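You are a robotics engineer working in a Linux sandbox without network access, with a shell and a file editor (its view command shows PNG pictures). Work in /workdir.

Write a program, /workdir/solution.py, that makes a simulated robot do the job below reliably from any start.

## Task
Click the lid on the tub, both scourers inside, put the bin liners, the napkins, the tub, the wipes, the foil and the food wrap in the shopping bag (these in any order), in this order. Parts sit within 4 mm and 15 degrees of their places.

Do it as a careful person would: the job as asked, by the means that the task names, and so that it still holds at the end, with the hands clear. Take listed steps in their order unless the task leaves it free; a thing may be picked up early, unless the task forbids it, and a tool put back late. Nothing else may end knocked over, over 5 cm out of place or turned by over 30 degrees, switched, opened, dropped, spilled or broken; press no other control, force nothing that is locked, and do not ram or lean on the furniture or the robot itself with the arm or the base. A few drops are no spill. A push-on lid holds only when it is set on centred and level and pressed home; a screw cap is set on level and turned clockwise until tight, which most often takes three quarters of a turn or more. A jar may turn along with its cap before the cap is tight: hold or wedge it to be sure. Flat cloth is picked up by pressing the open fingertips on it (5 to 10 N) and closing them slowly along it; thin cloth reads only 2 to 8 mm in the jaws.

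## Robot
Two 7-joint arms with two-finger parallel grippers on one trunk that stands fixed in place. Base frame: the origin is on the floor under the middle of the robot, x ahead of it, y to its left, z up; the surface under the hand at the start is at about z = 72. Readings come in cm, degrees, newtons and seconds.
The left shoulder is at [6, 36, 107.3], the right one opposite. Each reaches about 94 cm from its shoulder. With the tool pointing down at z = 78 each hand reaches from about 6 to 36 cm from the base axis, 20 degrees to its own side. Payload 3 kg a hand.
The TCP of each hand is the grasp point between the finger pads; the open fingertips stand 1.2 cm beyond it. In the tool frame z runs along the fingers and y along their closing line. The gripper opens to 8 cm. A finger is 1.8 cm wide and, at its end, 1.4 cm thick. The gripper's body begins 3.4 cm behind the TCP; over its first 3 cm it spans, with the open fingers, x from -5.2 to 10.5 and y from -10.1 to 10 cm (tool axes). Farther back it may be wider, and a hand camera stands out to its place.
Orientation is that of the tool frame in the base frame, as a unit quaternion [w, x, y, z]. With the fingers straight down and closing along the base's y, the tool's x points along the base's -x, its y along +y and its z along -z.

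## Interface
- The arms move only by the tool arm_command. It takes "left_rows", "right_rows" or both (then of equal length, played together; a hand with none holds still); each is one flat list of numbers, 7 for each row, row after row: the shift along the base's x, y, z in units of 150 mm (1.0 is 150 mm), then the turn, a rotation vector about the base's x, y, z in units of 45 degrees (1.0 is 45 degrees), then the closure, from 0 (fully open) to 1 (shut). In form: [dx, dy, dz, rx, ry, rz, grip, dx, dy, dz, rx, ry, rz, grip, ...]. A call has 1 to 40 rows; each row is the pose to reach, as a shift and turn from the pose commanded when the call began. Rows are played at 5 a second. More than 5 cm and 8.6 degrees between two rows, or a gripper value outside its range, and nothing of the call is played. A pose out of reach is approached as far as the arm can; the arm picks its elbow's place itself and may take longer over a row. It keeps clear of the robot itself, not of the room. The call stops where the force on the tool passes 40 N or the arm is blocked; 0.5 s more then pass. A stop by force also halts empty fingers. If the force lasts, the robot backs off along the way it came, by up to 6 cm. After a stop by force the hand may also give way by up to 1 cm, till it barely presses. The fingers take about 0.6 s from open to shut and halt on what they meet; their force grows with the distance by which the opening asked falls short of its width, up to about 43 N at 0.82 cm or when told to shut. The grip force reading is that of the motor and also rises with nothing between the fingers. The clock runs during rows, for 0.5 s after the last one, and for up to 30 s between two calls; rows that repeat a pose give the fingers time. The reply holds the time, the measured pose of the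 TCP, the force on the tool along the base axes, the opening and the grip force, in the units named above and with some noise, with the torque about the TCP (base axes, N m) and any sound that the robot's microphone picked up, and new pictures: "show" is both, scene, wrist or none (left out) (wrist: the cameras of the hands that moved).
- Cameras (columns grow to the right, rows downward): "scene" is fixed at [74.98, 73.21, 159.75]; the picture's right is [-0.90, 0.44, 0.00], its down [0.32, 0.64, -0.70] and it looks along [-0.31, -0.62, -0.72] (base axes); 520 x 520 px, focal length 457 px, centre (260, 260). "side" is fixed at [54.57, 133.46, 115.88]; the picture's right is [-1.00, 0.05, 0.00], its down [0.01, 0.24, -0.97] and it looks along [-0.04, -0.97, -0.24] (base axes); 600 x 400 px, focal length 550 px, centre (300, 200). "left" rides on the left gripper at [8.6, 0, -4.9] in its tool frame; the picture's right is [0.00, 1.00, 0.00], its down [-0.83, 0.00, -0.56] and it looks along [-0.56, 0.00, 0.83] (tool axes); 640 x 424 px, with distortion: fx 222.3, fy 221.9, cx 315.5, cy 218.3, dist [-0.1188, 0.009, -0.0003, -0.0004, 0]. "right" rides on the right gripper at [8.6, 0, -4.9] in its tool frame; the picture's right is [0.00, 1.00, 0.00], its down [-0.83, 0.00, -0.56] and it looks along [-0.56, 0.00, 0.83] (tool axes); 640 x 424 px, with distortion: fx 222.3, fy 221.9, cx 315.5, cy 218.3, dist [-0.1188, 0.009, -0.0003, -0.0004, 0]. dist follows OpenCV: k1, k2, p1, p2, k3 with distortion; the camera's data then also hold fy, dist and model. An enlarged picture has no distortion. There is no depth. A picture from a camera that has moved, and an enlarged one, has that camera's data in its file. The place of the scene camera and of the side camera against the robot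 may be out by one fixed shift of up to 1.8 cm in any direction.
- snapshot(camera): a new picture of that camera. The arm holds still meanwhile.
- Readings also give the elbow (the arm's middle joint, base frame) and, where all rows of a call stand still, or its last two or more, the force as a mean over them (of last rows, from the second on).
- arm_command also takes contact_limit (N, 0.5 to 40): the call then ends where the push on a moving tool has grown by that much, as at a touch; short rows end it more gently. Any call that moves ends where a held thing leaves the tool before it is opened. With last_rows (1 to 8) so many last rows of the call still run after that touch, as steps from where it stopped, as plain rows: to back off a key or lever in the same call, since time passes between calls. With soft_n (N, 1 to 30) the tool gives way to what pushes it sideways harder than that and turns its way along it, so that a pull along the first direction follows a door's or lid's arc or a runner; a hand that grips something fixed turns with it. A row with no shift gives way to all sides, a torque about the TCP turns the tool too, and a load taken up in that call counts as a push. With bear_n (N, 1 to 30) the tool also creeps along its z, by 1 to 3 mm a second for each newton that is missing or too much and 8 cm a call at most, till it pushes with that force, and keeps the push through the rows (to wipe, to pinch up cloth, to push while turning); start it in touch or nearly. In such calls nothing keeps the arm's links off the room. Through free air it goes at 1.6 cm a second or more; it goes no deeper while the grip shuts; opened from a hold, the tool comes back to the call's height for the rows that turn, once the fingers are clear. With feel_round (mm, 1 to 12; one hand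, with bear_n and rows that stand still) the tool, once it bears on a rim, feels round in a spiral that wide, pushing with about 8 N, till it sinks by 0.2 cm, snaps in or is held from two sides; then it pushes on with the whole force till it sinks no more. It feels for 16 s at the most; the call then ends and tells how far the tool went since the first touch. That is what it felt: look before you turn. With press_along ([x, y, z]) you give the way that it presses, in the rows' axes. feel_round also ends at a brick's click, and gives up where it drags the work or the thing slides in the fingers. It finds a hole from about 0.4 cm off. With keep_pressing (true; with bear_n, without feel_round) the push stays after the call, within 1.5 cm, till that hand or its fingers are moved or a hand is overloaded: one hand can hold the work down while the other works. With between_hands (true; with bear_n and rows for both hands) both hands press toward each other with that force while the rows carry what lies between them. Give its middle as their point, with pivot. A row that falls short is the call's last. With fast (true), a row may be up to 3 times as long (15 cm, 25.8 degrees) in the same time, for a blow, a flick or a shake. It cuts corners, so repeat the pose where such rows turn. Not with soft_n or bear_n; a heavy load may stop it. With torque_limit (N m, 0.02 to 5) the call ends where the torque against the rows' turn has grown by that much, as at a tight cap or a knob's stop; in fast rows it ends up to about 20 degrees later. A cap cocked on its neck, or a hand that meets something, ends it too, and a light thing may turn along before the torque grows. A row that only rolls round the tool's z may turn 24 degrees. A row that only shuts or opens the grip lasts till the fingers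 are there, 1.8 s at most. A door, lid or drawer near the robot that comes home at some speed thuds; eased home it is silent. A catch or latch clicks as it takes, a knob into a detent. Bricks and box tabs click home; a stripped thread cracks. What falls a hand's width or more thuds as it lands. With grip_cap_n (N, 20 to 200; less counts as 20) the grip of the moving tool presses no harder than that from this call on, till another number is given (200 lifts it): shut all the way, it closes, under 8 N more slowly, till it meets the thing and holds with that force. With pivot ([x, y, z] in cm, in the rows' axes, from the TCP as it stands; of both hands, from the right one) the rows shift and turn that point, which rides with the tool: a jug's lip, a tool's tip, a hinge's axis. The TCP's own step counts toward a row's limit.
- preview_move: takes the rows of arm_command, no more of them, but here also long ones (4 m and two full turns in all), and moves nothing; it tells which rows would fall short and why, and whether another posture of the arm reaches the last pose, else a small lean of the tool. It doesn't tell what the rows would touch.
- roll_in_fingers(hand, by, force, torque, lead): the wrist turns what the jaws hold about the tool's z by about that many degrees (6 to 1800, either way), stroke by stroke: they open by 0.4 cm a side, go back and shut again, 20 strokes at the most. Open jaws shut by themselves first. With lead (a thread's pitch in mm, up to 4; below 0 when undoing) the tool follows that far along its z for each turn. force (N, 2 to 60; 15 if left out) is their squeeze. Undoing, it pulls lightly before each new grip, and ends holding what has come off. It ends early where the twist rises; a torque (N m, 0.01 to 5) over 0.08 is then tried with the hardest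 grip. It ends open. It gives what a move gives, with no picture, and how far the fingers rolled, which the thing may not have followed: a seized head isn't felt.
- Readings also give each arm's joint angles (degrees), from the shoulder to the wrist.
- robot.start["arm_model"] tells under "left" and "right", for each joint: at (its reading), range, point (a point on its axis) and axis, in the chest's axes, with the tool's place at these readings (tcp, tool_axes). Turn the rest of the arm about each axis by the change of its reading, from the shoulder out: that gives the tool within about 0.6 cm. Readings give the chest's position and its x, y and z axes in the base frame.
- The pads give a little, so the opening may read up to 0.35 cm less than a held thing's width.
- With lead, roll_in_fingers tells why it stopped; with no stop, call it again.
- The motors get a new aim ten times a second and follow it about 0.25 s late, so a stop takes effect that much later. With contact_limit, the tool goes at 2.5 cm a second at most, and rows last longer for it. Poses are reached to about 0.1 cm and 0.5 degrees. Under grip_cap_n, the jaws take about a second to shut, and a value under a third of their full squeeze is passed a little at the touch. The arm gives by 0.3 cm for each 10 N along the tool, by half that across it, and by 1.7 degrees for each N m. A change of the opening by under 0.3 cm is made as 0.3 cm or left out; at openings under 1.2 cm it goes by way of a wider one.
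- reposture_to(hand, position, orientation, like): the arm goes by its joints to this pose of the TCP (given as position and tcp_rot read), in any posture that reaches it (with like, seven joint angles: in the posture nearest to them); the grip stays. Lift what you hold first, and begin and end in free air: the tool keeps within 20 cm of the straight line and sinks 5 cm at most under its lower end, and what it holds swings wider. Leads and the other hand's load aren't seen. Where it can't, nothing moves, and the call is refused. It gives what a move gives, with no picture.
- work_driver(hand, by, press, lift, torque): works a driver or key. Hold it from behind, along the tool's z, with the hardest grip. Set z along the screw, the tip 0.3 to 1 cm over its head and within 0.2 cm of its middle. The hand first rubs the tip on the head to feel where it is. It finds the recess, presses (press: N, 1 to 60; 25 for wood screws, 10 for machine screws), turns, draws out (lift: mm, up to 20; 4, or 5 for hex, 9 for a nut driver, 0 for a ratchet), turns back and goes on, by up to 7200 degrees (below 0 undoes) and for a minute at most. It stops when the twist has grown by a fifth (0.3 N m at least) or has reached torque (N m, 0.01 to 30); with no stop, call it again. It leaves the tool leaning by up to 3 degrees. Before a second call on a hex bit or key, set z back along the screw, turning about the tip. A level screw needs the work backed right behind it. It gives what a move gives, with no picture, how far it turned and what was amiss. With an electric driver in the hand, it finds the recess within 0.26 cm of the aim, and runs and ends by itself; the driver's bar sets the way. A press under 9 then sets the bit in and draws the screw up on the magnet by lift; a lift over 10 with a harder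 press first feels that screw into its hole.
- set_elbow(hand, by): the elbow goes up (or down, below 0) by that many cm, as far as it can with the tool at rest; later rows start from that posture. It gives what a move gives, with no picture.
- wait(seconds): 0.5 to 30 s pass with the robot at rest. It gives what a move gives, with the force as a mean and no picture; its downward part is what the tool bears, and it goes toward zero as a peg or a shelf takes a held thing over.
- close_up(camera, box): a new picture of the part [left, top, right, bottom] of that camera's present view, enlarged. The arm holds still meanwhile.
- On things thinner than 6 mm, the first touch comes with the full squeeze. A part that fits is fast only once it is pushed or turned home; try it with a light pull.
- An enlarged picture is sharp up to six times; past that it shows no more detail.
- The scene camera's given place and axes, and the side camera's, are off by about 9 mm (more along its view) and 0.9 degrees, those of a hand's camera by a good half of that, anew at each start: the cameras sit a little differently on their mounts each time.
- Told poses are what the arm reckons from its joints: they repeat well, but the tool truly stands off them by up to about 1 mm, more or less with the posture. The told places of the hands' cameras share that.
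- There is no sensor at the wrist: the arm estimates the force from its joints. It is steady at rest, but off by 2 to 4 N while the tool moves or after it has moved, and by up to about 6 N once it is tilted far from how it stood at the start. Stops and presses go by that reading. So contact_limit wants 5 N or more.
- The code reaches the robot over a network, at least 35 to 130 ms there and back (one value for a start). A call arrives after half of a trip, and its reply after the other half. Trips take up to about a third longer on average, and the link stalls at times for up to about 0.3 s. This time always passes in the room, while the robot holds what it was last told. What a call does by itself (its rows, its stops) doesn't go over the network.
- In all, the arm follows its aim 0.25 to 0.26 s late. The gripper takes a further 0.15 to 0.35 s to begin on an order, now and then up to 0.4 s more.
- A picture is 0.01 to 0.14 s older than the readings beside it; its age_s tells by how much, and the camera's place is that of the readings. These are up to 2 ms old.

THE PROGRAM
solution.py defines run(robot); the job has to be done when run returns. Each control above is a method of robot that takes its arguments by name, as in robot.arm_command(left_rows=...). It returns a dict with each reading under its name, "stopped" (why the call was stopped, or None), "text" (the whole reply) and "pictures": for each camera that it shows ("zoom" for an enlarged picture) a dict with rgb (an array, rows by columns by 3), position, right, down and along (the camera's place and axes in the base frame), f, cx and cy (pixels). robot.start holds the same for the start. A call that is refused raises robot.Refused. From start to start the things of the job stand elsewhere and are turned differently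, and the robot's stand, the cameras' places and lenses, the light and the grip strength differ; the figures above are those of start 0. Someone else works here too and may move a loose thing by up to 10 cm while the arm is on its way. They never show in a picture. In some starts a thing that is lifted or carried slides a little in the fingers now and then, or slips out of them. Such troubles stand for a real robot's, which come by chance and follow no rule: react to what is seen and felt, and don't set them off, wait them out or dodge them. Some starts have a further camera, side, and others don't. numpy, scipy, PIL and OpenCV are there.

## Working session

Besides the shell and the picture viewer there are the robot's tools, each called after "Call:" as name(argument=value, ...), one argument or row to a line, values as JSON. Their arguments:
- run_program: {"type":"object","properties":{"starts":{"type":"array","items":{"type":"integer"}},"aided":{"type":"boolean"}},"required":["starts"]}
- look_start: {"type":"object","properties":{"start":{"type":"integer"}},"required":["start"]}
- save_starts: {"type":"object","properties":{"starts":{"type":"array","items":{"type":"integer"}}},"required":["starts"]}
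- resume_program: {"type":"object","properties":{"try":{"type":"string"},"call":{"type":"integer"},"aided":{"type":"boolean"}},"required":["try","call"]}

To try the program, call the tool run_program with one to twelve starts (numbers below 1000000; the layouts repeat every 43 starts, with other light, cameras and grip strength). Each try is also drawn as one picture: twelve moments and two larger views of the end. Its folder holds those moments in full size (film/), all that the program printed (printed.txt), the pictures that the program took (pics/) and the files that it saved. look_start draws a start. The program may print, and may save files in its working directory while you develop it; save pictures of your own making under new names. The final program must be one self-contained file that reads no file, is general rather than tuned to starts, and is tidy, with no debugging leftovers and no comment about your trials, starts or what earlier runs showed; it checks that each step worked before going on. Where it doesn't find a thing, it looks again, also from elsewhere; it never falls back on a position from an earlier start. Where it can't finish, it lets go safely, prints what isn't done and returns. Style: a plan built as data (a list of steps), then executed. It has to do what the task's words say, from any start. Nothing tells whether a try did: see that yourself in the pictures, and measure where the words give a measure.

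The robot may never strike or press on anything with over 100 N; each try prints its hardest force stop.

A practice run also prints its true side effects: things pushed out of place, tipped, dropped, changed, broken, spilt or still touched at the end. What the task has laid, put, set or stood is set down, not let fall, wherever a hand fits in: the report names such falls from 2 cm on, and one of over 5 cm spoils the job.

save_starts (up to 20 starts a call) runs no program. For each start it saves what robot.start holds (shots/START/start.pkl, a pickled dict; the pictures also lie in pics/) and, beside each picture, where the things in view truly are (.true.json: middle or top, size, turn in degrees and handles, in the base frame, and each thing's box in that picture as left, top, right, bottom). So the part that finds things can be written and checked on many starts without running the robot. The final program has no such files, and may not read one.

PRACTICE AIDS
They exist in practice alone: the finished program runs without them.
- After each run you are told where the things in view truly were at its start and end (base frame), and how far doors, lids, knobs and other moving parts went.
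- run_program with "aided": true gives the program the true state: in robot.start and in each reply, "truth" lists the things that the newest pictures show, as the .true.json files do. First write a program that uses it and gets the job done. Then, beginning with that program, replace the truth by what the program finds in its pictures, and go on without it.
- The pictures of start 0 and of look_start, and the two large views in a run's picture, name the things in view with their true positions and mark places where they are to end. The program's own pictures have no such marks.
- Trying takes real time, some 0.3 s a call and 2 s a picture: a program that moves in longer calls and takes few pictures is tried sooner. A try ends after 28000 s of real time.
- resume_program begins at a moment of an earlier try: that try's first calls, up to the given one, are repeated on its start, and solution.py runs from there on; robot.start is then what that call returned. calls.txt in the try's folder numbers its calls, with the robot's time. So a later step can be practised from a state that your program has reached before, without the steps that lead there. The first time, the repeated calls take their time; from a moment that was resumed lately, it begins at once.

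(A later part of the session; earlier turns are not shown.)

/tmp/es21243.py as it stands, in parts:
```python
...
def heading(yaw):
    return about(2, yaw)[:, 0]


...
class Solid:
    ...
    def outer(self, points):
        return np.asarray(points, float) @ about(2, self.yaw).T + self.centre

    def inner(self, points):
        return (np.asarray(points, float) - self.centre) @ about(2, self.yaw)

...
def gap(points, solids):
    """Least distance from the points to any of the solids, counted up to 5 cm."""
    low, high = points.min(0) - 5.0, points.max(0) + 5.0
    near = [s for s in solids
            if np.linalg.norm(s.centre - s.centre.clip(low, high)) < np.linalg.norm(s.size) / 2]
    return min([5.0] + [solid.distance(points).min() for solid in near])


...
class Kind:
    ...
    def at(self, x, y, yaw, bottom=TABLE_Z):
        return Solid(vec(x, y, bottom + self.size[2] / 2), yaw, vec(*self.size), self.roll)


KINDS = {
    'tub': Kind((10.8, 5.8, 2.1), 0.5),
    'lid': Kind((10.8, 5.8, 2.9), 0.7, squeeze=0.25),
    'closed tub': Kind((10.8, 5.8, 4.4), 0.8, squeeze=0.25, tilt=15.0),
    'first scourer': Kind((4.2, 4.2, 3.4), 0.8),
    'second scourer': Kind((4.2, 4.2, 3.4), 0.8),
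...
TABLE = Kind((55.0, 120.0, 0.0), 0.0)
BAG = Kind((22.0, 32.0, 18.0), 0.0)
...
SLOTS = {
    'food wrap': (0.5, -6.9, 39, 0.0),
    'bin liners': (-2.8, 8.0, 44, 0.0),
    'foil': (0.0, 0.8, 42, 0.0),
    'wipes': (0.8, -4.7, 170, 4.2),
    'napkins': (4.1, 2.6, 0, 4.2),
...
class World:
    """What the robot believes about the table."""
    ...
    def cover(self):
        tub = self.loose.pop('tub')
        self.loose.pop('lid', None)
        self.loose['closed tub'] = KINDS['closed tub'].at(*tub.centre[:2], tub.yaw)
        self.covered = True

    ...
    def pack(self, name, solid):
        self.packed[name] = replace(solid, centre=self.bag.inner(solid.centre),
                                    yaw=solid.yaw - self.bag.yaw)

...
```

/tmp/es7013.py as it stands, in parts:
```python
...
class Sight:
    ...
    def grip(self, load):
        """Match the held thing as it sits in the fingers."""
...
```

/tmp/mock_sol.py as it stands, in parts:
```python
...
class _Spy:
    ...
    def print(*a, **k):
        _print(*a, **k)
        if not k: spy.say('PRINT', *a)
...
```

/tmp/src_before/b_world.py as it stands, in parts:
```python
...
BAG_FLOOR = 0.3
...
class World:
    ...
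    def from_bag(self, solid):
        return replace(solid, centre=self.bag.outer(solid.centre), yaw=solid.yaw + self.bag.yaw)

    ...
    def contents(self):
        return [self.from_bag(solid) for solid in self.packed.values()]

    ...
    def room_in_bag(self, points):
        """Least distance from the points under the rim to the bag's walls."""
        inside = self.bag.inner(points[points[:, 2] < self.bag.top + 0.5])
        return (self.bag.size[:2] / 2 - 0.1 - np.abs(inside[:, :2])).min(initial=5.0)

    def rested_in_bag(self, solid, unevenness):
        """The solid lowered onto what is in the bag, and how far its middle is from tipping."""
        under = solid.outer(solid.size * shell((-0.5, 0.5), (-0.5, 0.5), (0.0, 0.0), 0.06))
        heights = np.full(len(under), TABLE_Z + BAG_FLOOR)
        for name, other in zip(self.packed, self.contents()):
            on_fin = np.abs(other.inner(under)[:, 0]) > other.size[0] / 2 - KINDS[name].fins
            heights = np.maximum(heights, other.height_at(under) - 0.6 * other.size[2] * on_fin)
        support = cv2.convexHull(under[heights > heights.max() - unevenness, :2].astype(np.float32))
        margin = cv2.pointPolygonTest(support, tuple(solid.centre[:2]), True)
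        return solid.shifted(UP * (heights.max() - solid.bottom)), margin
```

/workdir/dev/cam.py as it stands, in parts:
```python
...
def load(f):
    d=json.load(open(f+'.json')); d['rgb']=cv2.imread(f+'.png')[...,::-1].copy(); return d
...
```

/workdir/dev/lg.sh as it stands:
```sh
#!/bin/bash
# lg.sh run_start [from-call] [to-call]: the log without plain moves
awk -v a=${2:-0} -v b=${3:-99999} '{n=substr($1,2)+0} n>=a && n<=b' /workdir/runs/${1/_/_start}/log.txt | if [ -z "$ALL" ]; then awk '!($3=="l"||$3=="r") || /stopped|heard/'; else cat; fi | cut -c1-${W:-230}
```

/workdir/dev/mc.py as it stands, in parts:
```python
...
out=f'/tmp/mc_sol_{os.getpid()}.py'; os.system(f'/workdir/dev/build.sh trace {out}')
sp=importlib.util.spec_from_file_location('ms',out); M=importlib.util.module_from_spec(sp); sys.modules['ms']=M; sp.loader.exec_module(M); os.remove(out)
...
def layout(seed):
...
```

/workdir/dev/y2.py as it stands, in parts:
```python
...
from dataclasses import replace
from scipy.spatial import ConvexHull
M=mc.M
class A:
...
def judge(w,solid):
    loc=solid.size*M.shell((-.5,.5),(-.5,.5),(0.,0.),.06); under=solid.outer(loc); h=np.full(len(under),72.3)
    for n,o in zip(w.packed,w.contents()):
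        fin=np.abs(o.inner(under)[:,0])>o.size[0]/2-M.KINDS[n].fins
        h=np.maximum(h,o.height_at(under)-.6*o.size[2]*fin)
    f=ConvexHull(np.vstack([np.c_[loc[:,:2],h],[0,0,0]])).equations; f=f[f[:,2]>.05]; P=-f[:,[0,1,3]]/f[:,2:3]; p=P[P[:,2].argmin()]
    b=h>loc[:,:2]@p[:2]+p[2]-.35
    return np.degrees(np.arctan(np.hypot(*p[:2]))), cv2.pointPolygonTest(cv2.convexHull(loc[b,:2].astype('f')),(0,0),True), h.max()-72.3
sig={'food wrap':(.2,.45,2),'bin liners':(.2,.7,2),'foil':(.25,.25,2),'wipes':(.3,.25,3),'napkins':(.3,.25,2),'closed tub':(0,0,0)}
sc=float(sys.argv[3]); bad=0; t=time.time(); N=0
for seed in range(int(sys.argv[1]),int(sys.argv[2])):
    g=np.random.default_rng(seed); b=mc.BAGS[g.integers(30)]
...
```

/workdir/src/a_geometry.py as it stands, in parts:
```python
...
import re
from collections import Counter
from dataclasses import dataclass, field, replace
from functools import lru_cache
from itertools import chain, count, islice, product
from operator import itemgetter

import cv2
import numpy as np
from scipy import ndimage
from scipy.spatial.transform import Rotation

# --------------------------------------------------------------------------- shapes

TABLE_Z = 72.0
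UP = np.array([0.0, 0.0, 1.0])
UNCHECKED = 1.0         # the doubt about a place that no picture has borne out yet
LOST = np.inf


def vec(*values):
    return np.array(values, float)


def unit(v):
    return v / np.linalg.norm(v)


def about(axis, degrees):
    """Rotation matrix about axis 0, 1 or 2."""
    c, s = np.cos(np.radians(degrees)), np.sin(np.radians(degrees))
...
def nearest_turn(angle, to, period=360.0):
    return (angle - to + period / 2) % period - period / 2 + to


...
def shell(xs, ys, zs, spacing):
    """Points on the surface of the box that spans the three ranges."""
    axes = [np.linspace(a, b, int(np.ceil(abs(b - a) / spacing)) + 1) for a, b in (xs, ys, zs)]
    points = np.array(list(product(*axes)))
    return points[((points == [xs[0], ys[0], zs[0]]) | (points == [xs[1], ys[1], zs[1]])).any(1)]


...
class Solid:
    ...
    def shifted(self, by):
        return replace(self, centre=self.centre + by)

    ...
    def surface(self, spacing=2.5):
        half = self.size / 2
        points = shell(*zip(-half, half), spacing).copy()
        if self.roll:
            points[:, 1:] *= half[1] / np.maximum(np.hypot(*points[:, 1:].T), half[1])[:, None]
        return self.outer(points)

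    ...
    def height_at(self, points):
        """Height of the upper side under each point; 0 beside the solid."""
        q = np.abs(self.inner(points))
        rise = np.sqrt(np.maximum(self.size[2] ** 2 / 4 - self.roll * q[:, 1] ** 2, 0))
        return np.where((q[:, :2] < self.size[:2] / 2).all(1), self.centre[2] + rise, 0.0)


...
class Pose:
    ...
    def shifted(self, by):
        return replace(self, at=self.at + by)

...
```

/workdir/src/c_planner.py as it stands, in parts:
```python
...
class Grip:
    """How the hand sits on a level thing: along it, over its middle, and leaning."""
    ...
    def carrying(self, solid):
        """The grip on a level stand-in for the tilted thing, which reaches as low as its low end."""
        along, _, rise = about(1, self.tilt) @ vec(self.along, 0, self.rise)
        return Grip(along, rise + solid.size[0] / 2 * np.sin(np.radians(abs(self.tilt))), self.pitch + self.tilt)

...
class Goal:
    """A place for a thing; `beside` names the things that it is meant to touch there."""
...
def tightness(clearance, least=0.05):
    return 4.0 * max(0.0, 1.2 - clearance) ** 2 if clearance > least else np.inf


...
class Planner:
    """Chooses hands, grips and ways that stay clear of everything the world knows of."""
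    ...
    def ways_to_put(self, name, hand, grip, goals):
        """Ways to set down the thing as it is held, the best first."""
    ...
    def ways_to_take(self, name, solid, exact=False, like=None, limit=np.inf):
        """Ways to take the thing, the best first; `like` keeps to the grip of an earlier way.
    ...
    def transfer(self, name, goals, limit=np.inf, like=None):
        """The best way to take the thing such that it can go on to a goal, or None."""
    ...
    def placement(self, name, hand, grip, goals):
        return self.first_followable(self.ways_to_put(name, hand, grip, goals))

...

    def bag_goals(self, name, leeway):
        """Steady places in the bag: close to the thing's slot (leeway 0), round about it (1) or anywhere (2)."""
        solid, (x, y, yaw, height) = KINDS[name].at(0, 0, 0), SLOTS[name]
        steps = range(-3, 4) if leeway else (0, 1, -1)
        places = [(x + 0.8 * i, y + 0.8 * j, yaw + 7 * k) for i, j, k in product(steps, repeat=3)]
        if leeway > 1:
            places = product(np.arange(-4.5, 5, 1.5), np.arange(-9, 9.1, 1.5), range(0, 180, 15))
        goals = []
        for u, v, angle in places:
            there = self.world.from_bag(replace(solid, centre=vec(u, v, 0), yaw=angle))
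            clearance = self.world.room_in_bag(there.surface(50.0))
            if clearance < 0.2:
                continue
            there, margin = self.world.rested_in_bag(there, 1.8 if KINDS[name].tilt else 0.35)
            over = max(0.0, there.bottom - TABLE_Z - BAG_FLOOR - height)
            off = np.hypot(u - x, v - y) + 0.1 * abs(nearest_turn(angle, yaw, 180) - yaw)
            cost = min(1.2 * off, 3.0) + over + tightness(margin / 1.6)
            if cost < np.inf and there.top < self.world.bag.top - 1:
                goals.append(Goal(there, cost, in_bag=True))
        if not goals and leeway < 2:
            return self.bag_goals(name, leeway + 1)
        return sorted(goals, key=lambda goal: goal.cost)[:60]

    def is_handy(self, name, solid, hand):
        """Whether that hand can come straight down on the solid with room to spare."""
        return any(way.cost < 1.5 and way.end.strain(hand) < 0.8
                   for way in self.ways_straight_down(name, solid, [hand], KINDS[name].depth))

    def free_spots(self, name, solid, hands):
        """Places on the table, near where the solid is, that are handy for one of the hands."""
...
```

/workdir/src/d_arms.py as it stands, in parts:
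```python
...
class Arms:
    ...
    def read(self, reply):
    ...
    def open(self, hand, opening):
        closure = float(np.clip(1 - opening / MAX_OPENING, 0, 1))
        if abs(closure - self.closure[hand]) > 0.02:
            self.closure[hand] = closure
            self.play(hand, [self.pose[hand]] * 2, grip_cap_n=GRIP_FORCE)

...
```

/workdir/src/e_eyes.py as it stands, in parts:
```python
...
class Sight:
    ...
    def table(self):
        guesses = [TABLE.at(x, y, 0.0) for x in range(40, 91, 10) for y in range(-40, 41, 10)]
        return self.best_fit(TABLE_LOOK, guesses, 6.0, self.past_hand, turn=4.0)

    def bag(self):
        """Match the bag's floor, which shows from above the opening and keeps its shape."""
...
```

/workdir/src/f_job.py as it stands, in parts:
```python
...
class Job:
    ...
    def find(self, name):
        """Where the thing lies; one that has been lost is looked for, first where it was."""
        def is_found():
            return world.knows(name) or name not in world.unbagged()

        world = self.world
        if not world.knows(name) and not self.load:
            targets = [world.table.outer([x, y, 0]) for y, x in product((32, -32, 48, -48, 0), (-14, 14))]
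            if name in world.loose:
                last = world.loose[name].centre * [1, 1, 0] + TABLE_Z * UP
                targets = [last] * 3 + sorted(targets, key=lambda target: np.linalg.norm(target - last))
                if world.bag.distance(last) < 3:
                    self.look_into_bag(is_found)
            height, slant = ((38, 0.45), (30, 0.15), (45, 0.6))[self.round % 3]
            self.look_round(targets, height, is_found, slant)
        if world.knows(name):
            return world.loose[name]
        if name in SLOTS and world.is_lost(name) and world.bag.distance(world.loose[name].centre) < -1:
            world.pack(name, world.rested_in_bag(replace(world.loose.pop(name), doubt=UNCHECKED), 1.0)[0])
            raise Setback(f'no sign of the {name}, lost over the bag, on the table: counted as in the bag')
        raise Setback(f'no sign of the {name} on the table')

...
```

```bash
cd /workdir && export OMP_NUM_THREADS=1 && python3 - <<'E'
s=open('dev/y2.py').read()
a=s.index("for seed in range(int(sys.argv[1])")
s=s[:a]+'''from collections import Counter
C=Counter()
for seed in range(int(sys.argv[1]),int(sys.argv[2])):
    g=np.random.default_rng(seed); w=mc.layout(seed)
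    for n in M.SCOURERS: del w.loose[n]
    w.cover(); P=M.Planner(w,A()); out=[]; flag=False
    for n in M.SLOTS:
        k=M.KINDS[n]; nz=g.normal(size=3)*sig[n]*sc; way=None
        for lee in (0,1,2):
            goals=P.bag_goals(n,lee); take=P.transfer(n,goals,7.0)
            if not take:
                if not any(P.is_handy(n,w.loose[n],h) for h in M.SHOULDERS):
                    C['moved']+=1; sp=P.free_spots(n,w.loose[n],('right',) if w.bag.centre[1]<0 else ('left','right'))
                    if sp: w.loose[n]=sp[0].solid
                take=P.transfer(n,goals)
            way=take and P.placement(n,take.hand,take.grip.carrying(w.loose[n]),goals)
            if way: break
        del w.loose[n]
        if not way: out.append(f'{n[:4]} NONE'); flag=True; continue
        s=way.goal.solid; s=replace(s,centre=s.outer([nz[0],nz[1],0]),yaw=s.yaw+nz[2])
        sl,mg,h=judge(w,s); q=w.bag.inner(way.goal.solid.centre); sx=M.SLOTS[n]
        odd=bool(h>.1 and (sl>16 or mg<.5) or h>sx[3]+1.5); flag|=odd
        off=np.hypot(*(q[:2]-sx[:2])); C[n[:4]+' off']+=bool(off>.5); C[n[:4]+' odd']+=odd; C['lee']+=bool(lee)
        if off>.1 or odd: out.append(f"{n[:2]}({q[0]-sx[0]:.1f},{q[1]-sx[1]:.1f},{way.goal.solid.yaw-sx[2]:.0f})"+(f'L{lee}' if lee else '')+(f' h{h:.0f} s{sl:.0f} m{mg:.1f}!' if odd else ''))
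        w.pack(n,s)
    bad+=flag; N+=1
    if flag and bad<=6: print(seed,*out)
print('odd',bad,'of',N,'cpu',round(time.time()-t),{k:v for k,v in sorted(C.items()) if v})
'''
open('dev/y2.py','w').write(s)
E
(python3 dev/y2.py 0 75 1.0 > /tmp/y2a.txt &  python3 dev/y2.py 75 150 1.0 > /tmp/y2b.txt; wait); cat /tmp/y2a.txt /tmp/y2b.txt | cut -c1-260
```

```text
Still running in the background as job /tmp/bash_jobs.1000/a85860d77be1 (pid 24501).
```

```bash
cat /tmp/y2a.txt /tmp/y2b.txt | cut -c1-260
```

```text
59 bi(0.8,-0.8,0) fo(-0.8,0.0,0) na(0.0,-0.8,7) cl(0.0,0.0,0) h9 s0 m0.2!
odd 1 of 75 cpu 851 {'bin  off': 12, 'clos odd': 1, 'clos off': 1, 'foil off': 32, 'food off': 4, 'moved': 24, 'napk off': 40, 'wipe off': 3}
102 bi(0.8,-0.8,0) fo(-0.8,-0.0,0) h3 s39 m1.8! na(0.8,0.0,0)
143 bi(0.8,-0.8,0) fo(0.0,0.0,-7) h4 s42 m1.8! na(-4.1,4.9,90)L2 cl(0.8,-2.4,-14)
odd 2 of 75 cpu 775 {'bin  off': 10, 'clos off': 2, 'foil odd': 2, 'foil off': 31, 'food off': 6, 'lee': 2, 'moved': 22, 'napk off': 44}
```

```bash
cd /workdir && export OMP_NUM_THREADS=1 && cp -r src /tmp/src_119 && cat > dev/y3.py <<'E'
# precompute the take side
import sys; sys.argv=[0,0,0,1]; exec(open('/workdir/dev/y2.py').read().split('from collections')[0])
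import pickle
from itertools import islice
def takes(P,n,s):
    d={}
    for c,way in islice(P.ways_to_take(n,s,True,None,14.0),400): d.setdefault((way.hand,tuple(vars(way.grip).values())),c)
    return d
D=[]
for seed in range(60):
    w=mc.layout(seed)
    for n in M.SCOURERS: del w.loose[n]
    w.cover(); P=M.Planner(w,A()); e={}
    for n in M.SLOTS:
        a=takes(P,n,w.loose[n]); b=a
        if not any(P.is_handy(n,w.loose[n],h) for h in M.SHOULDERS):
            sp=P.free_spots(n,w.loose[n],('right',) if w.bag.centre[1]<0 else ('left','right'))
            if sp: w.loose[n]=sp[0].solid; b=takes(P,n,w.loose[n])
        e[n]=(a,b); del w.loose[n]
    D.append((w.bag.centre,w.table.centre,e))
pickle.dump(D,open('/tmp/takes.pkl','wb'))
E
time python3 dev/y3.py
python3 - <<'E'
s=open('/workdir/dev/y2.py').read()
s=s[:s.index("from collections")]+'''from collections import Counter
import pickle
D=pickle.load(open('/tmp/takes.pkl','rb')); C=Counter(); mins=[]
def best(P,n,T,goals,limit):
    so=M.KINDS[n].at(0,0,0); r=None
    for (h,gr),c in sorted(T.items(),key=lambda x:x[1]):
        if c>=limit: break
        p=next(P.ways_to_put(n,h,M.Grip(*gr).carrying(so),goals),None)
        if p and c+p.cost<limit: limit,r=c+p.cost,p
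    return r
for seed in range(int(sys.argv[1]),int(sys.argv[2])):
    g=np.random.default_rng(seed); b,tb,e=D[seed%len(D)]
    w=M.World(); w.bag=replace(M.BAG.at(b[0],b[1],0.),doubt=.3); w.table=M.TABLE.at(tb[0],tb[1],0.); P=M.Planner(w,A()); out=[]; flag=False; mm=[]
    for n in M.SLOTS:
        nz=g.normal(size=3)*sig[n]*sc; way=None
        for lee in (0,1,2):
            goals=P.bag_goals(n,lee); way=best(P,n,e[n][0],goals,7.0)
            if not way: C['moved']+=e[n][0] is not e[n][1]; way=best(P,n,e[n][1],goals,np.inf)
            if way: break
        if not way: out.append(f'{n[:4]} NONE'); flag=True; continue
        s=way.goal.solid; s=replace(s,centre=s.outer([nz[0],nz[1],0]),yaw=s.yaw+nz[2])
        sl,mg,h=judge(w,s); q=w.bag.inner(way.goal.solid.centre); sx=M.SLOTS[n]
        odd=bool(h>sx[3]+1.5 or h>1 and (sl>16 or mg<.3)); flag|=odd
        off=np.hypot(*(q[:2]-sx[:2])); C[n[:2]+'-off']+=bool(off>.7); C[n[:2]+'-odd']+=odd; C['lee']+=bool(lee)
        C['tight']+=bool(way.cost-way.goal.cost>3.5)
        if off>.1 or odd: out.append(f"{n[:2]}({q[0]-sx[0]:.1f},{q[1]-sx[1]:.1f},{way.goal.solid.yaw-sx[2]:.0f})"+(f'L{lee}' if lee else '')+(f' h{h:.0f} s{sl:.0f} m{mg:.1f}!' if odd else ''))
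        w.pack(n,s)
    bad+=flag; N+=1
    if flag and bad<=int(sys.argv[4]): print(seed,*out)
print('odd',bad,'of',N,'cpu',round(time.time()-t),{k:v for k,v in sorted(C.items()) if v})
'''
open('/workdir/dev/y4.py','w').write(s)
E
timeout 200 python3 dev/y4.py 0 20 1.6 5
```

```text
Still running in the background as job /tmp/bash_jobs.1000/ec09413a8a01 (pid 24633).
```

```bash
cat /tmp/bash_jobs.1000/ec09413a8a01/stdout /tmp/bash_jobs.1000/ec09413a8a01/stderr | cut -c1-250; ls -la /tmp/takes.pkl
```

```text
8 fo(0.0,-0.8,0) h3 s39 m0.9! na(-7.1,1.9,0)L2 cl(-2.4,-2.4,-14)
11 bi(0.8,-0.8,0) wi(-0.0,0.0,0) h4 s20 m1.0! na(-0.0,-0.8,0)
odd 2 of 20 cpu 81 {'bi-off': 6, 'cl-off': 2, 'fo-odd': 1, 'fo-off': 10, 'lee': 1, 'moved': 9, 'na-off': 13, 'tight': 4, 'wi-odd': 1, 'wi-off': 1}

real	12m42.021s
user	12m37.107s
sys	0m0.129s
-rw-r--r-- 1 agent agent 660935 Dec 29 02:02 /tmp/takes.pkl
```

```bash
cd /workdir && export OMP_NUM_THREADS=1 && (python3 dev/y4.py 0 120 1.6 4 > /tmp/base.txt 2>&1 &) ; sleep 8; python3 - <<'E'
import re
def sub(f,a,b):
    s=open(f).read(); assert s.count(a)==1,(f,a); open(f,'w').write(s.replace(a,b))
s=open('src/b_world.py').read()
s=s[:s.index('    def rested_in_bag')]+'''    def rested_in_bag(self, solid):
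        """The solid lowered onto what is in the bag, the slope it settles at, and how far it is from tipping."""
        sole = solid.size * shell((-0.5, 0.5), (-0.5, 0.5), (0.0, 0.0), 0.06)
        under, heights = solid.outer(sole), np.full(len(sole), TABLE_Z + BAG_FLOOR)
        for name, other in zip(self.packed, self.contents()):
            on_fin = np.abs(other.inner(under)[:, 0]) > other.size[0] / 2 - KINDS[name].fins
            heights = np.maximum(heights, other.height_at(under) - 0.6 * other.size[2] * on_fin)
        faces = ConvexHull(np.vstack([sole + np.outer(heights, UP), 0 * UP])).equations
        *slope, level = min((-face[[0, 1, 3]] / face[2] for face in faces if face[2] > 0.01), key=itemgetter(2))
        support = cv2.convexHull(sole[heights > sole[:, :2] @ slope + level - 0.35, :2].astype(np.float32))
        margin = cv2.pointPolygonTest(support, (0, 0), True)
        return solid.shifted(UP * (heights.max() - solid.bottom)), np.hypot(*slope), margin
'''
open('src/b_world.py','w').write(s)
sub('src/a_geometry.py','from scipy.spatial.transform','from scipy.spatial import ConvexHull\nfrom scipy.spatial.transform')
sub('src/f_job.py',"doubt=UNCHECKED), 1.0)[0])","doubt=UNCHECKED))[0])")
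s=open('src/c_planner.py').read()
a=s.index('    def bag_goals'); b=s.index('    def is_handy')
s=s[:a]+'''    def bag_goals(self, name, leeway):
        """Steady places in the bag: close to the thing's slot (leeway 0), round about it (1) or anywhere (2)."""
        solid, (x, y, yaw, height) = KINDS[name].at(0, 0, 0), SLOTS[name]
        steps, turns = (0.8 * np.arange(-3, 4), range(-21, 22, 7)) if leeway else (0.4 * np.arange(-2, 3), (0, 7, -7))
        places = product(x + steps, y + steps, np.add(yaw, turns))
        if leeway > 1:
            places = product(np.arange(-4.5, 5, 1.5), np.arange(-9, 9.1, 1.5), range(0, 180, 15))
        goals = []
        for u, v, angle in places:
            there = self.world.from_bag(replace(solid, centre=vec(u, v, 0), yaw=angle))
            if self.world.room_in_bag(there.surface(50.0)) < 0.2:
                continue
            there, slope, margin = self.world.rested_in_bag(there)
            over = max(0.0, there.bottom - TABLE_Z - BAG_FLOOR - height)
            off = np.hypot(u - x, v - y) + 0.1 * abs(nearest_turn(angle, yaw, 180) - yaw)
            cost = min(1.2 * off, 3.0) + over + 5.0 * slope + tightness(margin / 1.6)
            if cost < np.inf and slope < 0.27 and there.top < self.world.bag.top - 1:
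                goals.append(Goal(there, cost, in_bag=True))
        goals = sorted(goals, key=lambda goal: goal.cost)[:75]
        if leeway < 2 and not any(goal.cost < 3.0 for goal in goals):
            goals += self.bag_goals(name, leeway + 1)
        return goals

'''+s[b:]
open('src/c_planner.py','w').write(s)
E
timeout 560 python3 dev/y4.py 0 60 1.6 4; cat /tmp/base.txt
```

```text
8 fo(0.0,-0.8,0) h3 s39 m0.9! na(-7.1,1.9,0)L2 cl(-2.4,-2.4,-14)
11 bi(0.8,-0.8,0) wi(-0.0,0.0,0) h4 s20 m1.0! na(-0.0,-0.8,0)
24 fo(0.0,0.0,0) h3 s8 m0.3! na(0.0,0.8,0)
25 fo(0.0,-0.0,0) h3 s7 m0.3! na(-0.0,0.8,-7)
odd 25 of 120 cpu 563 {'bi-off': 30, 'cl-odd': 9, 'cl-off': 8, 'fo-odd': 16, 'fo-off': 62, 'lee': 9, 'moved': 54, 'na-odd': 13, 'na-off': 72, 'tight': 33, 'wi-odd': 5, 'wi-off': 8}
```

```bash
cd /workdir && export OMP_NUM_THREADS=1 && (python3 dev/y4.py 0 120 1.6 6 > /tmp/fine.txt 2>&1 &) ; sleep 8; sed -i 's/(0.4 \* np.arange(-2, 3), (0, 7, -7))/(0.8 * np.arange(-1, 2), (0, 7, -7))/' src/c_planner.py; python3 dev/y4.py 0 120 1.6 6 > /tmp/coarse.txt 2>&1; while pgrep -f y4.py >/dev/null; do sleep 5; done; cat /tmp/coarse.txt /tmp/fine.txt
```

```text
Still running in the background as job /tmp/bash_jobs.1000/d588adcb6492 (pid 24905).
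```

```bash
cat /tmp/coarse.txt /tmp/fine.txt; pgrep -fa y4.py | cut -c1-80
```

```text
0 na(0.0,0.8,0) h5 s9 m0.3!
8 fo(0.0,-0.8,0) h3 s39 m0.9! na(-0.8,0.8,0)
11 bi(0.8,-0.8,0) wi(-0.0,0.0,0) h4 s20 m1.0!
24 fo(0.0,0.0,0) h3 s8 m0.3! na(0.0,0.8,0)
25 fo(0.0,-0.0,0) h3 s7 m0.3! na(-0.0,0.8,-7)
29 na(0.0,0.0,0) h8 s20 m0.6! cl(0.0,-0.8,0)
odd 22 of 120 cpu 635 {'bi-off': 30, 'cl-odd': 1, 'cl-off': 8, 'fo-odd': 16, 'fo-off': 63, 'lee': 2, 'moved': 53, 'na-odd': 11, 'na-off': 75, 'tight': 23, 'wi-odd': 7, 'wi-off': 10}
```

```bash
for i in $(seq 110); do pgrep -f y4.py >/dev/null || break; sleep 5; done; cat /tmp/fine.txt
```

```text
(no output)
```

```bash
for i in $(seq 110); do pgrep -f y4.py >/dev/null || break; sleep 5; done; cat /tmp/fine.txt; pgrep -fa y4.py | cut -c1-40
```

```text
4 fo(-0.4,0.4,0) bi(0.8,-0.8,0) fo(0.8,-0.8,7) wi(2.2,6.2,-170) h8 s0 m1.6! na(0.0,0.0,0) h11 s0 m1.9! cl(-5.7,-3.5,120)
8 fo(-0.4,0.4,0) fo(0.0,-0.4,0) h4 s44 m1.8! wi(-0.0,0.4,0) na(-0.8,0.8,0)
21 fo(-0.4,0.4,0) bi(0.8,-0.8,0) fo(-0.4,-0.0,0) h4 s40 m0.4! wi(2.2,7.7,-170) h8 s0 m1.8! na(-0.0,-0.0,0) h11 s0 m1.7! cl(-5.7,-3.5,-45)
24 fo(-0.4,0.4,0) bi(-0.4,0.0,0) fo(0.0,0.4,0) h3 s39 m0.1! wi(-0.0,0.4,0) na(0.4,0.8,0)
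25 fo(-0.4,0.4,0) fo(0.0,0.4,0) h3 s9 m0.1! wi(-0.0,0.4,0) na(-0.0,0.8,0)
30 fo(-0.4,0.4,0) bi(0.8,-0.8,0) fo(0.0,0.4,-7) h4 s44 m1.8! wi(-0.0,0.4,0) na(0.4,0.8,0)
odd 30 of 120 cpu 1997 {'bi-off': 50, 'cl-odd': 3, 'cl-off': 13, 'fo-odd': 28, 'fo-off': 54, 'lee': 1, 'moved': 61, 'na-odd': 17, 'na-off': 83, 'tight': 27, 'wi-odd': 15, 'wi-off': 18}
```

```bash
cd /workdir && export OMP_NUM_THREADS=1 && python3 - <<'E'
s=open('dev/y4.py').read()
s=s.replace("        sl,mg,h=judge(w,s);","""        if n=='foil' and s.bottom<73:
            for o in ('food wrap','bin liners'):
                for _ in range(10):
                    r=w.from_bag(w.packed[o])
                    if M.gap(replace(r,roll=False).surface(.7),[s])>.25: break
                    w.pack(o,r.shifted(.2*np.sign(s.inner(r.centre)[1])*M.heading(s.yaw+90)))
        sl,mg,h=judge(w,s);""")
open('dev/y4.py','w').write(s)
E
(python3 dev/y4.py 0 100 1.6 5 > /tmp/c12.txt 2>&1 &) ; sleep 8; sed -i 's/min(1.2 \* off, 3.0)/min(2.0 * off, 3.0)/' src/c_planner.py; (python3 dev/y4.py 0 100 1.6 5 > /tmp/c20.txt 2>&1 &); sleep 10; for i in $(seq 110); do pgrep -f y4.py >/dev/null || break; sleep 5; done; cat /tmp/c12.txt /tmp/c20.txt
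```

```text
0 na(0.0,0.8,0) h5 s9 m0.3!
29 na(0.0,0.0,0) h8 s20 m0.6! cl(0.0,-0.8,0)
39 na(0.0,-0.0,0) h8 s18 m0.5!
43 fo(0.0,-0.8,7) h3 s9 m0.2! wi(0.7,6.2,-170) h8 s0 m1.8! na(-0.0,0.0,0) h11 s0 m2.1! cl(-5.7,-3.5,-45)
59 bi(0.8,-0.8,0) fo(0.0,-1.6,14)L1 h5 s2 m1.7! wi(-1.6,0.8,0) h8 s0 m1.8! na(-0.8,0.8,0) h8 s0 m0.9! cl(-4.2,-2.0,-45) h12 s0 m1.9!
odd 10 of 100 cpu 510 {'bi-off': 25, 'cl-odd': 1, 'cl-off': 6, 'fo-odd': 5, 'fo-off': 54, 'lee': 1, 'moved': 46, 'na-odd': 10, 'na-off': 63, 'tight': 17, 'wi-odd': 5, 'wi-off': 8}
0 na(0.0,0.8,0) h5 s9 m0.3!
29 na(0.0,0.0,0) h8 s20 m0.6! cl(0.0,-0.8,0)
39 na(0.0,-0.0,0) h8 s18 m0.5!
43 fo(0.0,-0.8,7) h3 s9 m0.2! wi(0.7,6.2,-170) h8 s0 m1.8! na(-0.0,0.0,0) h11 s0 m2.1! cl(-5.7,-3.5,-45)
59 bi(0.8,-0.8,0) fo(0.0,-1.6,14)L1 h5 s2 m1.7! wi(0.7,6.2,-170) h8 s0 m1.9! na(0.0,-0.0,0) h12 s0 m1.0! cl(-2.7,-6.5,0)
odd 9 of 100 cpu 484 {'bi-off': 20, 'cl-off': 5, 'fo-odd': 4, 'fo-off': 44, 'lee': 1, 'moved': 45, 'na-odd': 9, 'na-off': 45, 'tight': 21, 'wi-odd': 4, 'wi-off': 4}
```

```bash
cd /workdir && python3 - <<'E'
def sub(f,a,b):
    s=open(f).read(); assert s.count(a)==1,(f,a); open(f,'w').write(s.replace(a,b))
f='src/c_planner.py'
sub(f,'min(2.0 * off, 3.0)','min(1.2 * off, 3.0)')
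sub(f,'''        steps, turns = (0.8 * np.arange(-3, 4), range(-21, 22, 7)) if leeway else (0.8 * np.arange(-1, 2), (0, 7, -7))
        places = product(x + steps, y + steps, np.add(yaw, turns))
''','''        steps = range(-3, 4) if leeway else (0, 1, -1)
        places = [(x + 0.8 * i, y + 0.8 * j, yaw + 7 * k) for i, j, k in product(steps, repeat=3)]
''')
sub(f,'[:75]','[:60]')
E
diff -r /tmp/src_119 src | grep -c '^[<>]'; export OMP_NUM_THREADS=1; python3 dev/y1.py 2>&1 | grep -E "leeway|put|Grip.along=0, rise=0.7, pitch=0"; dev/build.sh trace
```

```text
35
leeway 0 13 0.0
  put [ 4.1  3.4 -2.4] -7.0 5.026173726692641
      Grip(along=0, rise=0.7, pitch=0, tilt=0.0) (array([ 4.1,  3.4, -2.4]), 0.0, np.float64(3.1), 0)
leeway 1 60 0.1
  put [ 4.1  4.2 -2.4] 0.0 3.7232299846549783
      Grip(along=0, rise=0.7, pitch=0, tilt=0.0) (array([ 4.1,  4.2, -2.4]), 0.0, np.float64(2.2), 0)
leeway 2 60 0.6
  put [ 3.   7.5 -2.4] 45.0 4.2164444793839015
      Grip(along=0, rise=0.7, pitch=0, tilt=0.0) (array([ 4.5,  4.5, -2.4]), 0.0, np.float64(3.3), 0)
```

Call:
run_program(
  starts=[1024,1049,1047,1006],
  aided=true,
)

```text
start 1024: the program ran to its end; ended at 505 s after 420 calls; force stops 0; side effects: none; picture: runs/120_start1024/film.png
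truly, at the start (base frame, cm): tub middle [59.9, 22.6, 73.0], turned 25.0 degrees; steel scourer middle [48.8, 27.0, 73.7], turned 130.0 degrees; steel scourer middle [76.2, 42.5, 73.7], turned 133.0 degrees; tub lid middle [63.7, 42.8, 73.4], turned -148.0 degrees; bin liners middle [73.4, 28.4, 74.6], turned 130.0 degrees; shopping bag middle [57.4, 1.0, 79.2]; napkins middle [59.7, -23.3, 74.1], turned -35.0 degrees; wipes middle [79.5, -44.2, 73.6], turned 66.0 degrees; foil middle [46.4, -31.3, 74.1], turned -82.0 degrees; food wrap middle [62.3, -43.2, 74.1], turned -16.0 degrees
truly, at the end (base frame, cm): tub middle [59.0, -2.4, 81.0], turned -140.0 degrees; steel scourer middle [57.1, -4.2, 81.9], turned -129.0 degrees; steel scourer middle [60.9, -1.1, 82.2], turned -99.0 degrees; tub lid middle [59.0, -2.6, 82.8], turned 40.0 degrees; bin liners middle [54.6, 6.6, 74.6], turned -48.0 degrees; shopping bag middle [57.3, -1.4, 79.3]; napkins middle [61.1, 1.8, 78.2]; wipes middle [57.6, -6.1, 77.8]; foil middle [56.9, -0.3, 74.1], turned 43.0 degrees; food wrap middle [57.4, -8.4, 74.2], turned -53.0 degrees
Setback: the place of the foil has changed
Done.
end 505.3

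start 1049: the program ran to its end; ended at 599 s after 451 calls; force stops 0; side effects: none; picture: runs/120_start1049/film.png
truly, at the start (base frame, cm): tub middle [42.0, -23.0, 73.0], turned 10.0 degrees; steel scourer middle [31.4, -20.7, 73.7], turned 47.0 degrees; steel scourer middle [37.2, -9.9, 73.7], turned -93.0 degrees; tub lid middle [55.8, -1.2, 73.4], turned -158.0 degrees; bin liners middle [60.7, -11.8, 74.6], turned -65.0 degrees; shopping bag middle [42.5, -44.0, 79.2]; napkins middle [60.6, -58.9, 74.1], turned 86.0 degrees; wipes middle [56.5, -87.8, 73.6], turned 146.0 degrees; foil middle [32.0, -82.9, 74.1], turned 90.0 degrees; food wrap middle [38.5, -72.6, 74.1], turned -177.0 degrees
truly, at the end (base frame, cm): tub middle [43.9, -44.8, 81.0], turned 42.0 degrees; steel scourer middle [45.7, -43.3, 82.2], turned -178.0 degrees; steel scourer middle [42.1, -46.7, 81.9], turned -13.0 degrees; tub lid middle [43.9, -45.0, 82.8], turned -138.0 degrees; bin liners middle [39.9, -36.7, 74.6], turned -47.0 degrees; shopping bag middle [42.0, -44.3, 79.3]; napkins middle [46.8, -40.6, 78.2]; wipes middle [42.6, -48.0, 77.8]; foil middle [41.0, -42.6, 74.2], turned 42.0 degrees; food wrap middle [42.3, -49.7, 74.2], turned -51.0 degrees
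Setback: the right hand stopped: stopped in row 3 (right hand): the held thing left the tool; the commanded pose is now the measured one
Done.
end 599.1

start 1047: the program ran to its end; ended at 495 s after 389 calls; force stops 0; side effects: none; picture: runs/120_start1047/film.png
truly, at the start (base frame, cm): tub middle [68.2, 35.7, 73.0], turned -47.0 degrees; steel scourer middle [74.6, 23.5, 73.7], turned 7.0 degrees; steel scourer middle [51.2, 21.6, 73.7], turned 28.0 degrees; tub lid middle [55.0, 35.9, 73.4], turned 0.0 degrees; bin liners middle [61.9, 20.5, 74.6], turned -36.0 degrees; shopping bag middle [62.4, -4.0, 79.2]; napkins middle [85.1, -22.2, 74.1], turned 40.0 degrees; wipes middle [91.0, -37.6, 73.6], turned 77.0 degrees; foil middle [50.7, -36.5, 74.1], turned -97.0 degrees; food wrap middle [59.4, -32.5, 74.1], turned 178.0 degrees
truly, at the end (base frame, cm): tub middle [63.6, -4.2, 80.9], turned 41.0 degrees; steel scourer middle [65.3, -2.8, 82.2], turned 108.0 degrees; steel scourer middle [61.7, -6.1, 81.7], turned 98.0 degrees; tub lid middle [63.6, -4.4, 82.7], turned 42.0 degrees; bin liners middle [58.2, 4.4, 74.6], turned -46.0 degrees; shopping bag middle [61.3, -3.5, 79.3]; napkins middle [65.1, 0.6, 78.3]; wipes middle [62.0, -7.7, 77.8]; foil middle [61.0, -2.2, 74.1], turned -138.0 degrees; food wrap middle [61.4, -10.5, 74.2], turned 129.0 degrees
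Done.
end 494.6

start 1006: the program ran to its end; ended at 567 s after 410 calls; force stops 0; side effects: none; picture: runs/120_start1006/film.png
truly, at the start (base frame, cm): tub middle [42.0, -23.0, 73.0], turned 10.0 degrees; steel scourer middle [31.4, -20.7, 73.7], turned 47.0 degrees; steel scourer middle [37.2, -9.9, 73.7], turned -93.0 degrees; tub lid middle [55.8, -1.2, 73.4], turned -158.0 degrees; bin liners middle [60.7, -11.8, 74.6], turned -65.0 degrees; shopping bag middle [42.5, -44.0, 79.2]; napkins middle [60.6, -58.9, 74.1], turned 86.0 degrees; wipes middle [56.5, -87.8, 73.6], turned 146.0 degrees; foil middle [32.0, -82.9, 74.1], turned 90.0 degrees; food wrap middle [38.5, -72.6, 74.1], turned -177.0 degrees
truly, at the end (base frame, cm): tub middle [44.2, -45.2, 81.0], turned 36.0 degrees; steel scourer middle [46.2, -44.0, 82.1], turned 139.0 degrees; steel scourer middle [42.3, -46.9, 81.9], turned -88.0 degrees; tub lid middle [44.3, -45.4, 82.8], turned -144.0 degrees; bin liners middle [39.7, -36.8, 74.6], turned -44.0 degrees; shopping bag middle [41.8, -44.0, 79.3]; napkins middle [46.0, -40.9, 78.3]; wipes middle [42.4, -48.6, 77.8]; foil middle [40.9, -43.0, 74.2], turned 41.0 degrees; food wrap middle [42.1, -50.5, 74.2], turned -51.0 degrees
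Done.
end 567.0
```

```bash
cd /workdir && W=190 dev/lg.sh 120_1024 0 75 | grep -v "seen 0.[0-9]s  *$" | tail -32; echo; W=190 dev/lg.sh 120_1049 | awk '/put_in_bag/{p=1} p' | grep -E "=====|placement|PRINT|shove|free_spots|stopped in" | head -40
```

```text
#1 t=0 viewpoint 0.0s right [ 55.9 -32.2 112.1] y0 p0 r0
#4 t=8.5 seen 1.2s foil (46.2,-31.5,98) d0.31 e0.29; food wra (62.0,-43.4,75) d0.36 e0.38; wipes (79.1,-44.3,156) d0.47 e0.41; napkins (59.5,-23.4,145) d0.34 e0.19  
#5 t=8.5 viewpoint 0.0s left [ 55.9  33.8 112.1] y0 p0 r0
#8 t=14.8 seen 1.7s lid (63.5,42.6,33) d0.36 e0.25; tub (59.9,22.4,25) d0.35 e0.16; bin line (73.3,28.5,41) d0.40 e0.14; first sc (48.7,26.9,1) d0.32 e0.14; second s (76.4,42.7,3) d0.44 e0.2
#8 t=14.8 ===== seat_scourer [1]
#9 t=14.8 viewpoint 0.0s left [64.  22.4 97.1] y-0 p0 r0
#11 t=18.6 seen 0.7s lid (63.5,42.6,33) d0.32 e0.26; tub (59.8,22.5,25) d0.23 e0.11; bin line (73.3,28.4,41) d0.29 e0.15; second s (76.3,42.7,3) d0.40 e0.22  
#11 t=18.6 free_spots 5.6s tub ('left', 'right') 80
#13 t=18.6 transfer 2.1s tub left c9.1 [60.9 23.  73.9] y49 p40 r0 o8.0 1.2 step[0. 8.]
#15 t=29.8 seen 1.2s lid (63.6,42.7,33) d0.29 e0.15; tub (59.9,22.5,25) d0.23 e0.08; first sc (48.7,27.1,1) d0.27 e0.14  
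#17 t=29.8 transfer 0.2s tub left c8.9 [60.9 23.  73.9] y49 p40 r0 o8.0 1.2 step[0. 8.]
#19 t=33.1 seen 1.3s tub (59.9,22.7,25) d0.17 e0.08; first sc (48.8,27.1,-0) d0.19 e0.07  
#21 t=33.1 transfer 0.1s tub left c8.4 [61.  23.2 73.9] y49 p40 r0 o8.0 1.2 step[0. 8.]
#24 t=37.0 LASTLOOK tub | merit 0.94 seen 1.00 doubt 0.14 shift 0.12
#29 t=45.2 placement 0.0s tub left c0.3 [58.1 28.  73.9] y90 p40 r0 o7.9 1.2 step[0. 0.]
#31 t=47.2 seen 1.0s bin line (73.3,28.5,41) d0.23 e0.16  
#32 t=47.2 placement 0.0s tub left c0.2 [58.1 28.  73.9] y90 p40 r0 o7.9 1.2 step[0. 0.]
#39 t=56.9 seen 1.7s bin line (73.3,28.5,40) d0.23 e0.15; tub (58.2,25.4,91) d0.15 e0.08  
#41 t=56.9 transfer 1.3s first scourer left c0.7 [48.8 27.1 74.6] y-60 p0 r0 o6.8 0.0 step[0. 0.]
#44 t=67.2 seen 1.6s lid (63.5,42.7,33) d0.29 e0.21; first sc (48.7,27.1,1) d0.19 e0.15; second s (76.1,42.7,3) d0.40 e0.23  
#46 t=67.2 transfer 0.4s first scourer left c0.2 [48.7 27.1 74.6] y-60 p0 r0 o6.8 0.0 step[0. 0.]
#48 t=71.1 seen 1.5s lid (63.4,42.7,33) d0.29 e0.30; first sc (48.6,27.1,1) d0.16 e0.20; second s (76.0,42.7,4) d0.40 e0.28  
#50 t=71.1 transfer 0.4s first scourer left c0.1 [48.6 27.1 74.6] y-60 p0 r0 o6.8 0.0 step[0. 0.]
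#54 t=76.3 LASTLOOK first scourer | merit 0.83 seen 1.00 doubt 0.16 shift 0.04
#59 t=84.0 placement 0.1s first scourer left c0.1 [58.1 27.8 75.5] y-89 p0 r0 o6.8 0.0 step[0. 0.]
#61 t=85.8 seen 1.3s   
#62 t=85.8 placement 0.1s first scourer left c0.0 [58.1 27.8 75.5] y-89 p0 r0 o6.8 0.0 step[0. 0.]
#69 t=95.6 seen 1.2s  {'first scourer': 1} 
#69 t=95.6 ===== seat_scourer [2]
#71 t=95.6 transfer 0.2s second scourer left c0.8 [76.  42.7 74.6] y-90 p-15 r0 o6.8 0.0 step[0. 0.]
#73 t=99.2 seen 0.3s lid (63.7,42.8,33) d0.24 e0.06; second s (76.1,42.6,-1) d0.17 e0.13 {'first scourer': 1} 
#75 t=99.2 transfer 0.1s second scourer left c0.7 [76.1 42.6 74.6] y-90 p-15 r0 o6.8 0.0 step[0. 0.]

#179 t=282.0 ===== put_in_bag ['food wrap']
#198 t=304.4 placement 0.0s food wrap right c1.6 [ 43.4 -49.2  75. ] y40 p0 r0 o4.9 1.2 step[-0.2  1.8]
#202 t=310.8 placement 0.0s food wrap right c1.4 [ 43.4 -49.2  75. ] y40 p0 r0 o4.9 1.2 step[-0.2  1.8]
#205 t=318.5 r 10 [43.43, -49.23, 74.78] F [-0.4, 1.9, 0.0] w 4.25 ff 20.3 q [-17, 23, -1, 153, 9, 4, -66] {'contact_limit': 8} stopped in row 10 (right hand): the force on the tool changed 
#213 t=326.5 ===== put_in_bag ['bin liners']
#233 t=353.5 placement 0.2s bin liners right c3.7 [ 39.9 -36.9  75.5] y45 p0 r10 o5.9 0.0 step[ 0.6 -2.2]
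#237 t=357.8 placement 0.2s bin liners right c3.6 [ 39.9 -36.9  75.5] y45 p0 r10 o5.9 0.0 step[ 0.6 -2.2]
#240 t=364.9 r 10 [39.88, -36.89, 75.13] F [-0.4, -1.8, 1.0] w 5.12 ff 19.9 q [-7, 18, 7, 158, 25, 12, -70] {'contact_limit': 8} stopped in row 10 (right hand): the force on the tool changed
#248 t=372.3 ===== put_in_bag ['foil']
#267 t=392.5 r 3 [31.85, -85.84, 82.38] F [0.0, 0.8, -1.9] w 3.21 ff 0.1 q [-37, 26, -22, 133, 8, 10, -153]  stopped in row 3 (right hand): the held thing left the tool; the commanded pose i
#267 t=392.5 PRINT Setback: the right hand stopped: stopped in row 3 (right hand): the held thing left the tool; the commanded pose is now the measured one
#267 t=392.5 ===== recover []
#271 t=397.2 ===== fold_handle_out []
#274 t=400.8 ===== put_in_bag ['foil']
#292 t=421.3 placement 0.0s foil right c4.9 [ 38.8 -44.8  75.6] y42 p15 r0 o4.9 -3.0 step[ 0.2 -0.5]
#296 t=426.0 placement 0.0s foil right c4.8 [ 38.8 -44.8  75.6] y42 p15 r0 o4.9 -3.0 step[ 0.2 -0.5]
#299 t=432.9 r 10 [38.89, -44.82, 75.3] F [-0.9, 0.6, -0.4] w 4.11 ff 20.1 q [-9, 18, -7, 156, -37, 18, -21] {'contact_limit': 8} stopped in row 10 (right hand): the force on the tool change
#307 t=440.5 ===== put_in_bag ['wipes']
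#335 t=462.2 placement 0.0s wipes right c1.3 [ 42.7 -48.2  78.5] y-10 p0 r0 o6.6 0.0 step[0. 0.]
#339 t=466.8 placement 0.0s wipes right c1.1 [ 42.7 -48.2  78.5] y-10 p0 r0 o6.6 0.0 step[0. 0.]
#350 t=480.5 ===== put_in_bag ['napkins']
#353 t=483.7 free_spots 8.4s napkins ['right'] 80
#373 t=519.1 placement 0.4s napkins right c0.3 [ 59.2 -69.   74.8] y-90 p40 r0 o8.0 3.0 step[0. 0.]
#376 t=520.6 placement 0.3s napkins right c0.3 [ 59.2 -69.   74.8] y-90 p40 r0 o8.0 3.0 step[0. 0.]
#395 t=541.0 r 2 [59.13, -66.06, 74.85] F [0.5, 0.1, 1.0] w 4.39 ff 2.9 q [2, 48, -31, 109, 41, 35, 33]  stopped in row 1 (right hand): the held thing left the tool; the commanded pose is no
#399 t=544.2 placement 0.0s napkins right c4.2 [ 46.8 -40.8  79.6] y0 p0 r0 o6.3 0.0 step[-1.5 -1. ]
#403 t=549.4 placement 0.0s napkins right c4.0 [ 46.8 -40.8  79.7] y0 p0 r0 o6.3 0.0 step[-1.5 -1. ]
#414 t=563.0 ===== put_in_bag ['closed tub']
#434 t=580.2 placement 0.0s closed tub right c1.5 [ 42.8 -45.4  86. ] y45 p-15 r0 o6.5 -0.36 step[-0.2  0.1]
#438 t=585.2 placement 0.0s closed tub right c1.3 [ 42.8 -45.4  86. ] y45 p-15 r0 o6.5 -0.36 step[-0.2  0.1]
#450 t=596.4 ===== withdraw []
#451 t=599.1 PRINT Done.
```

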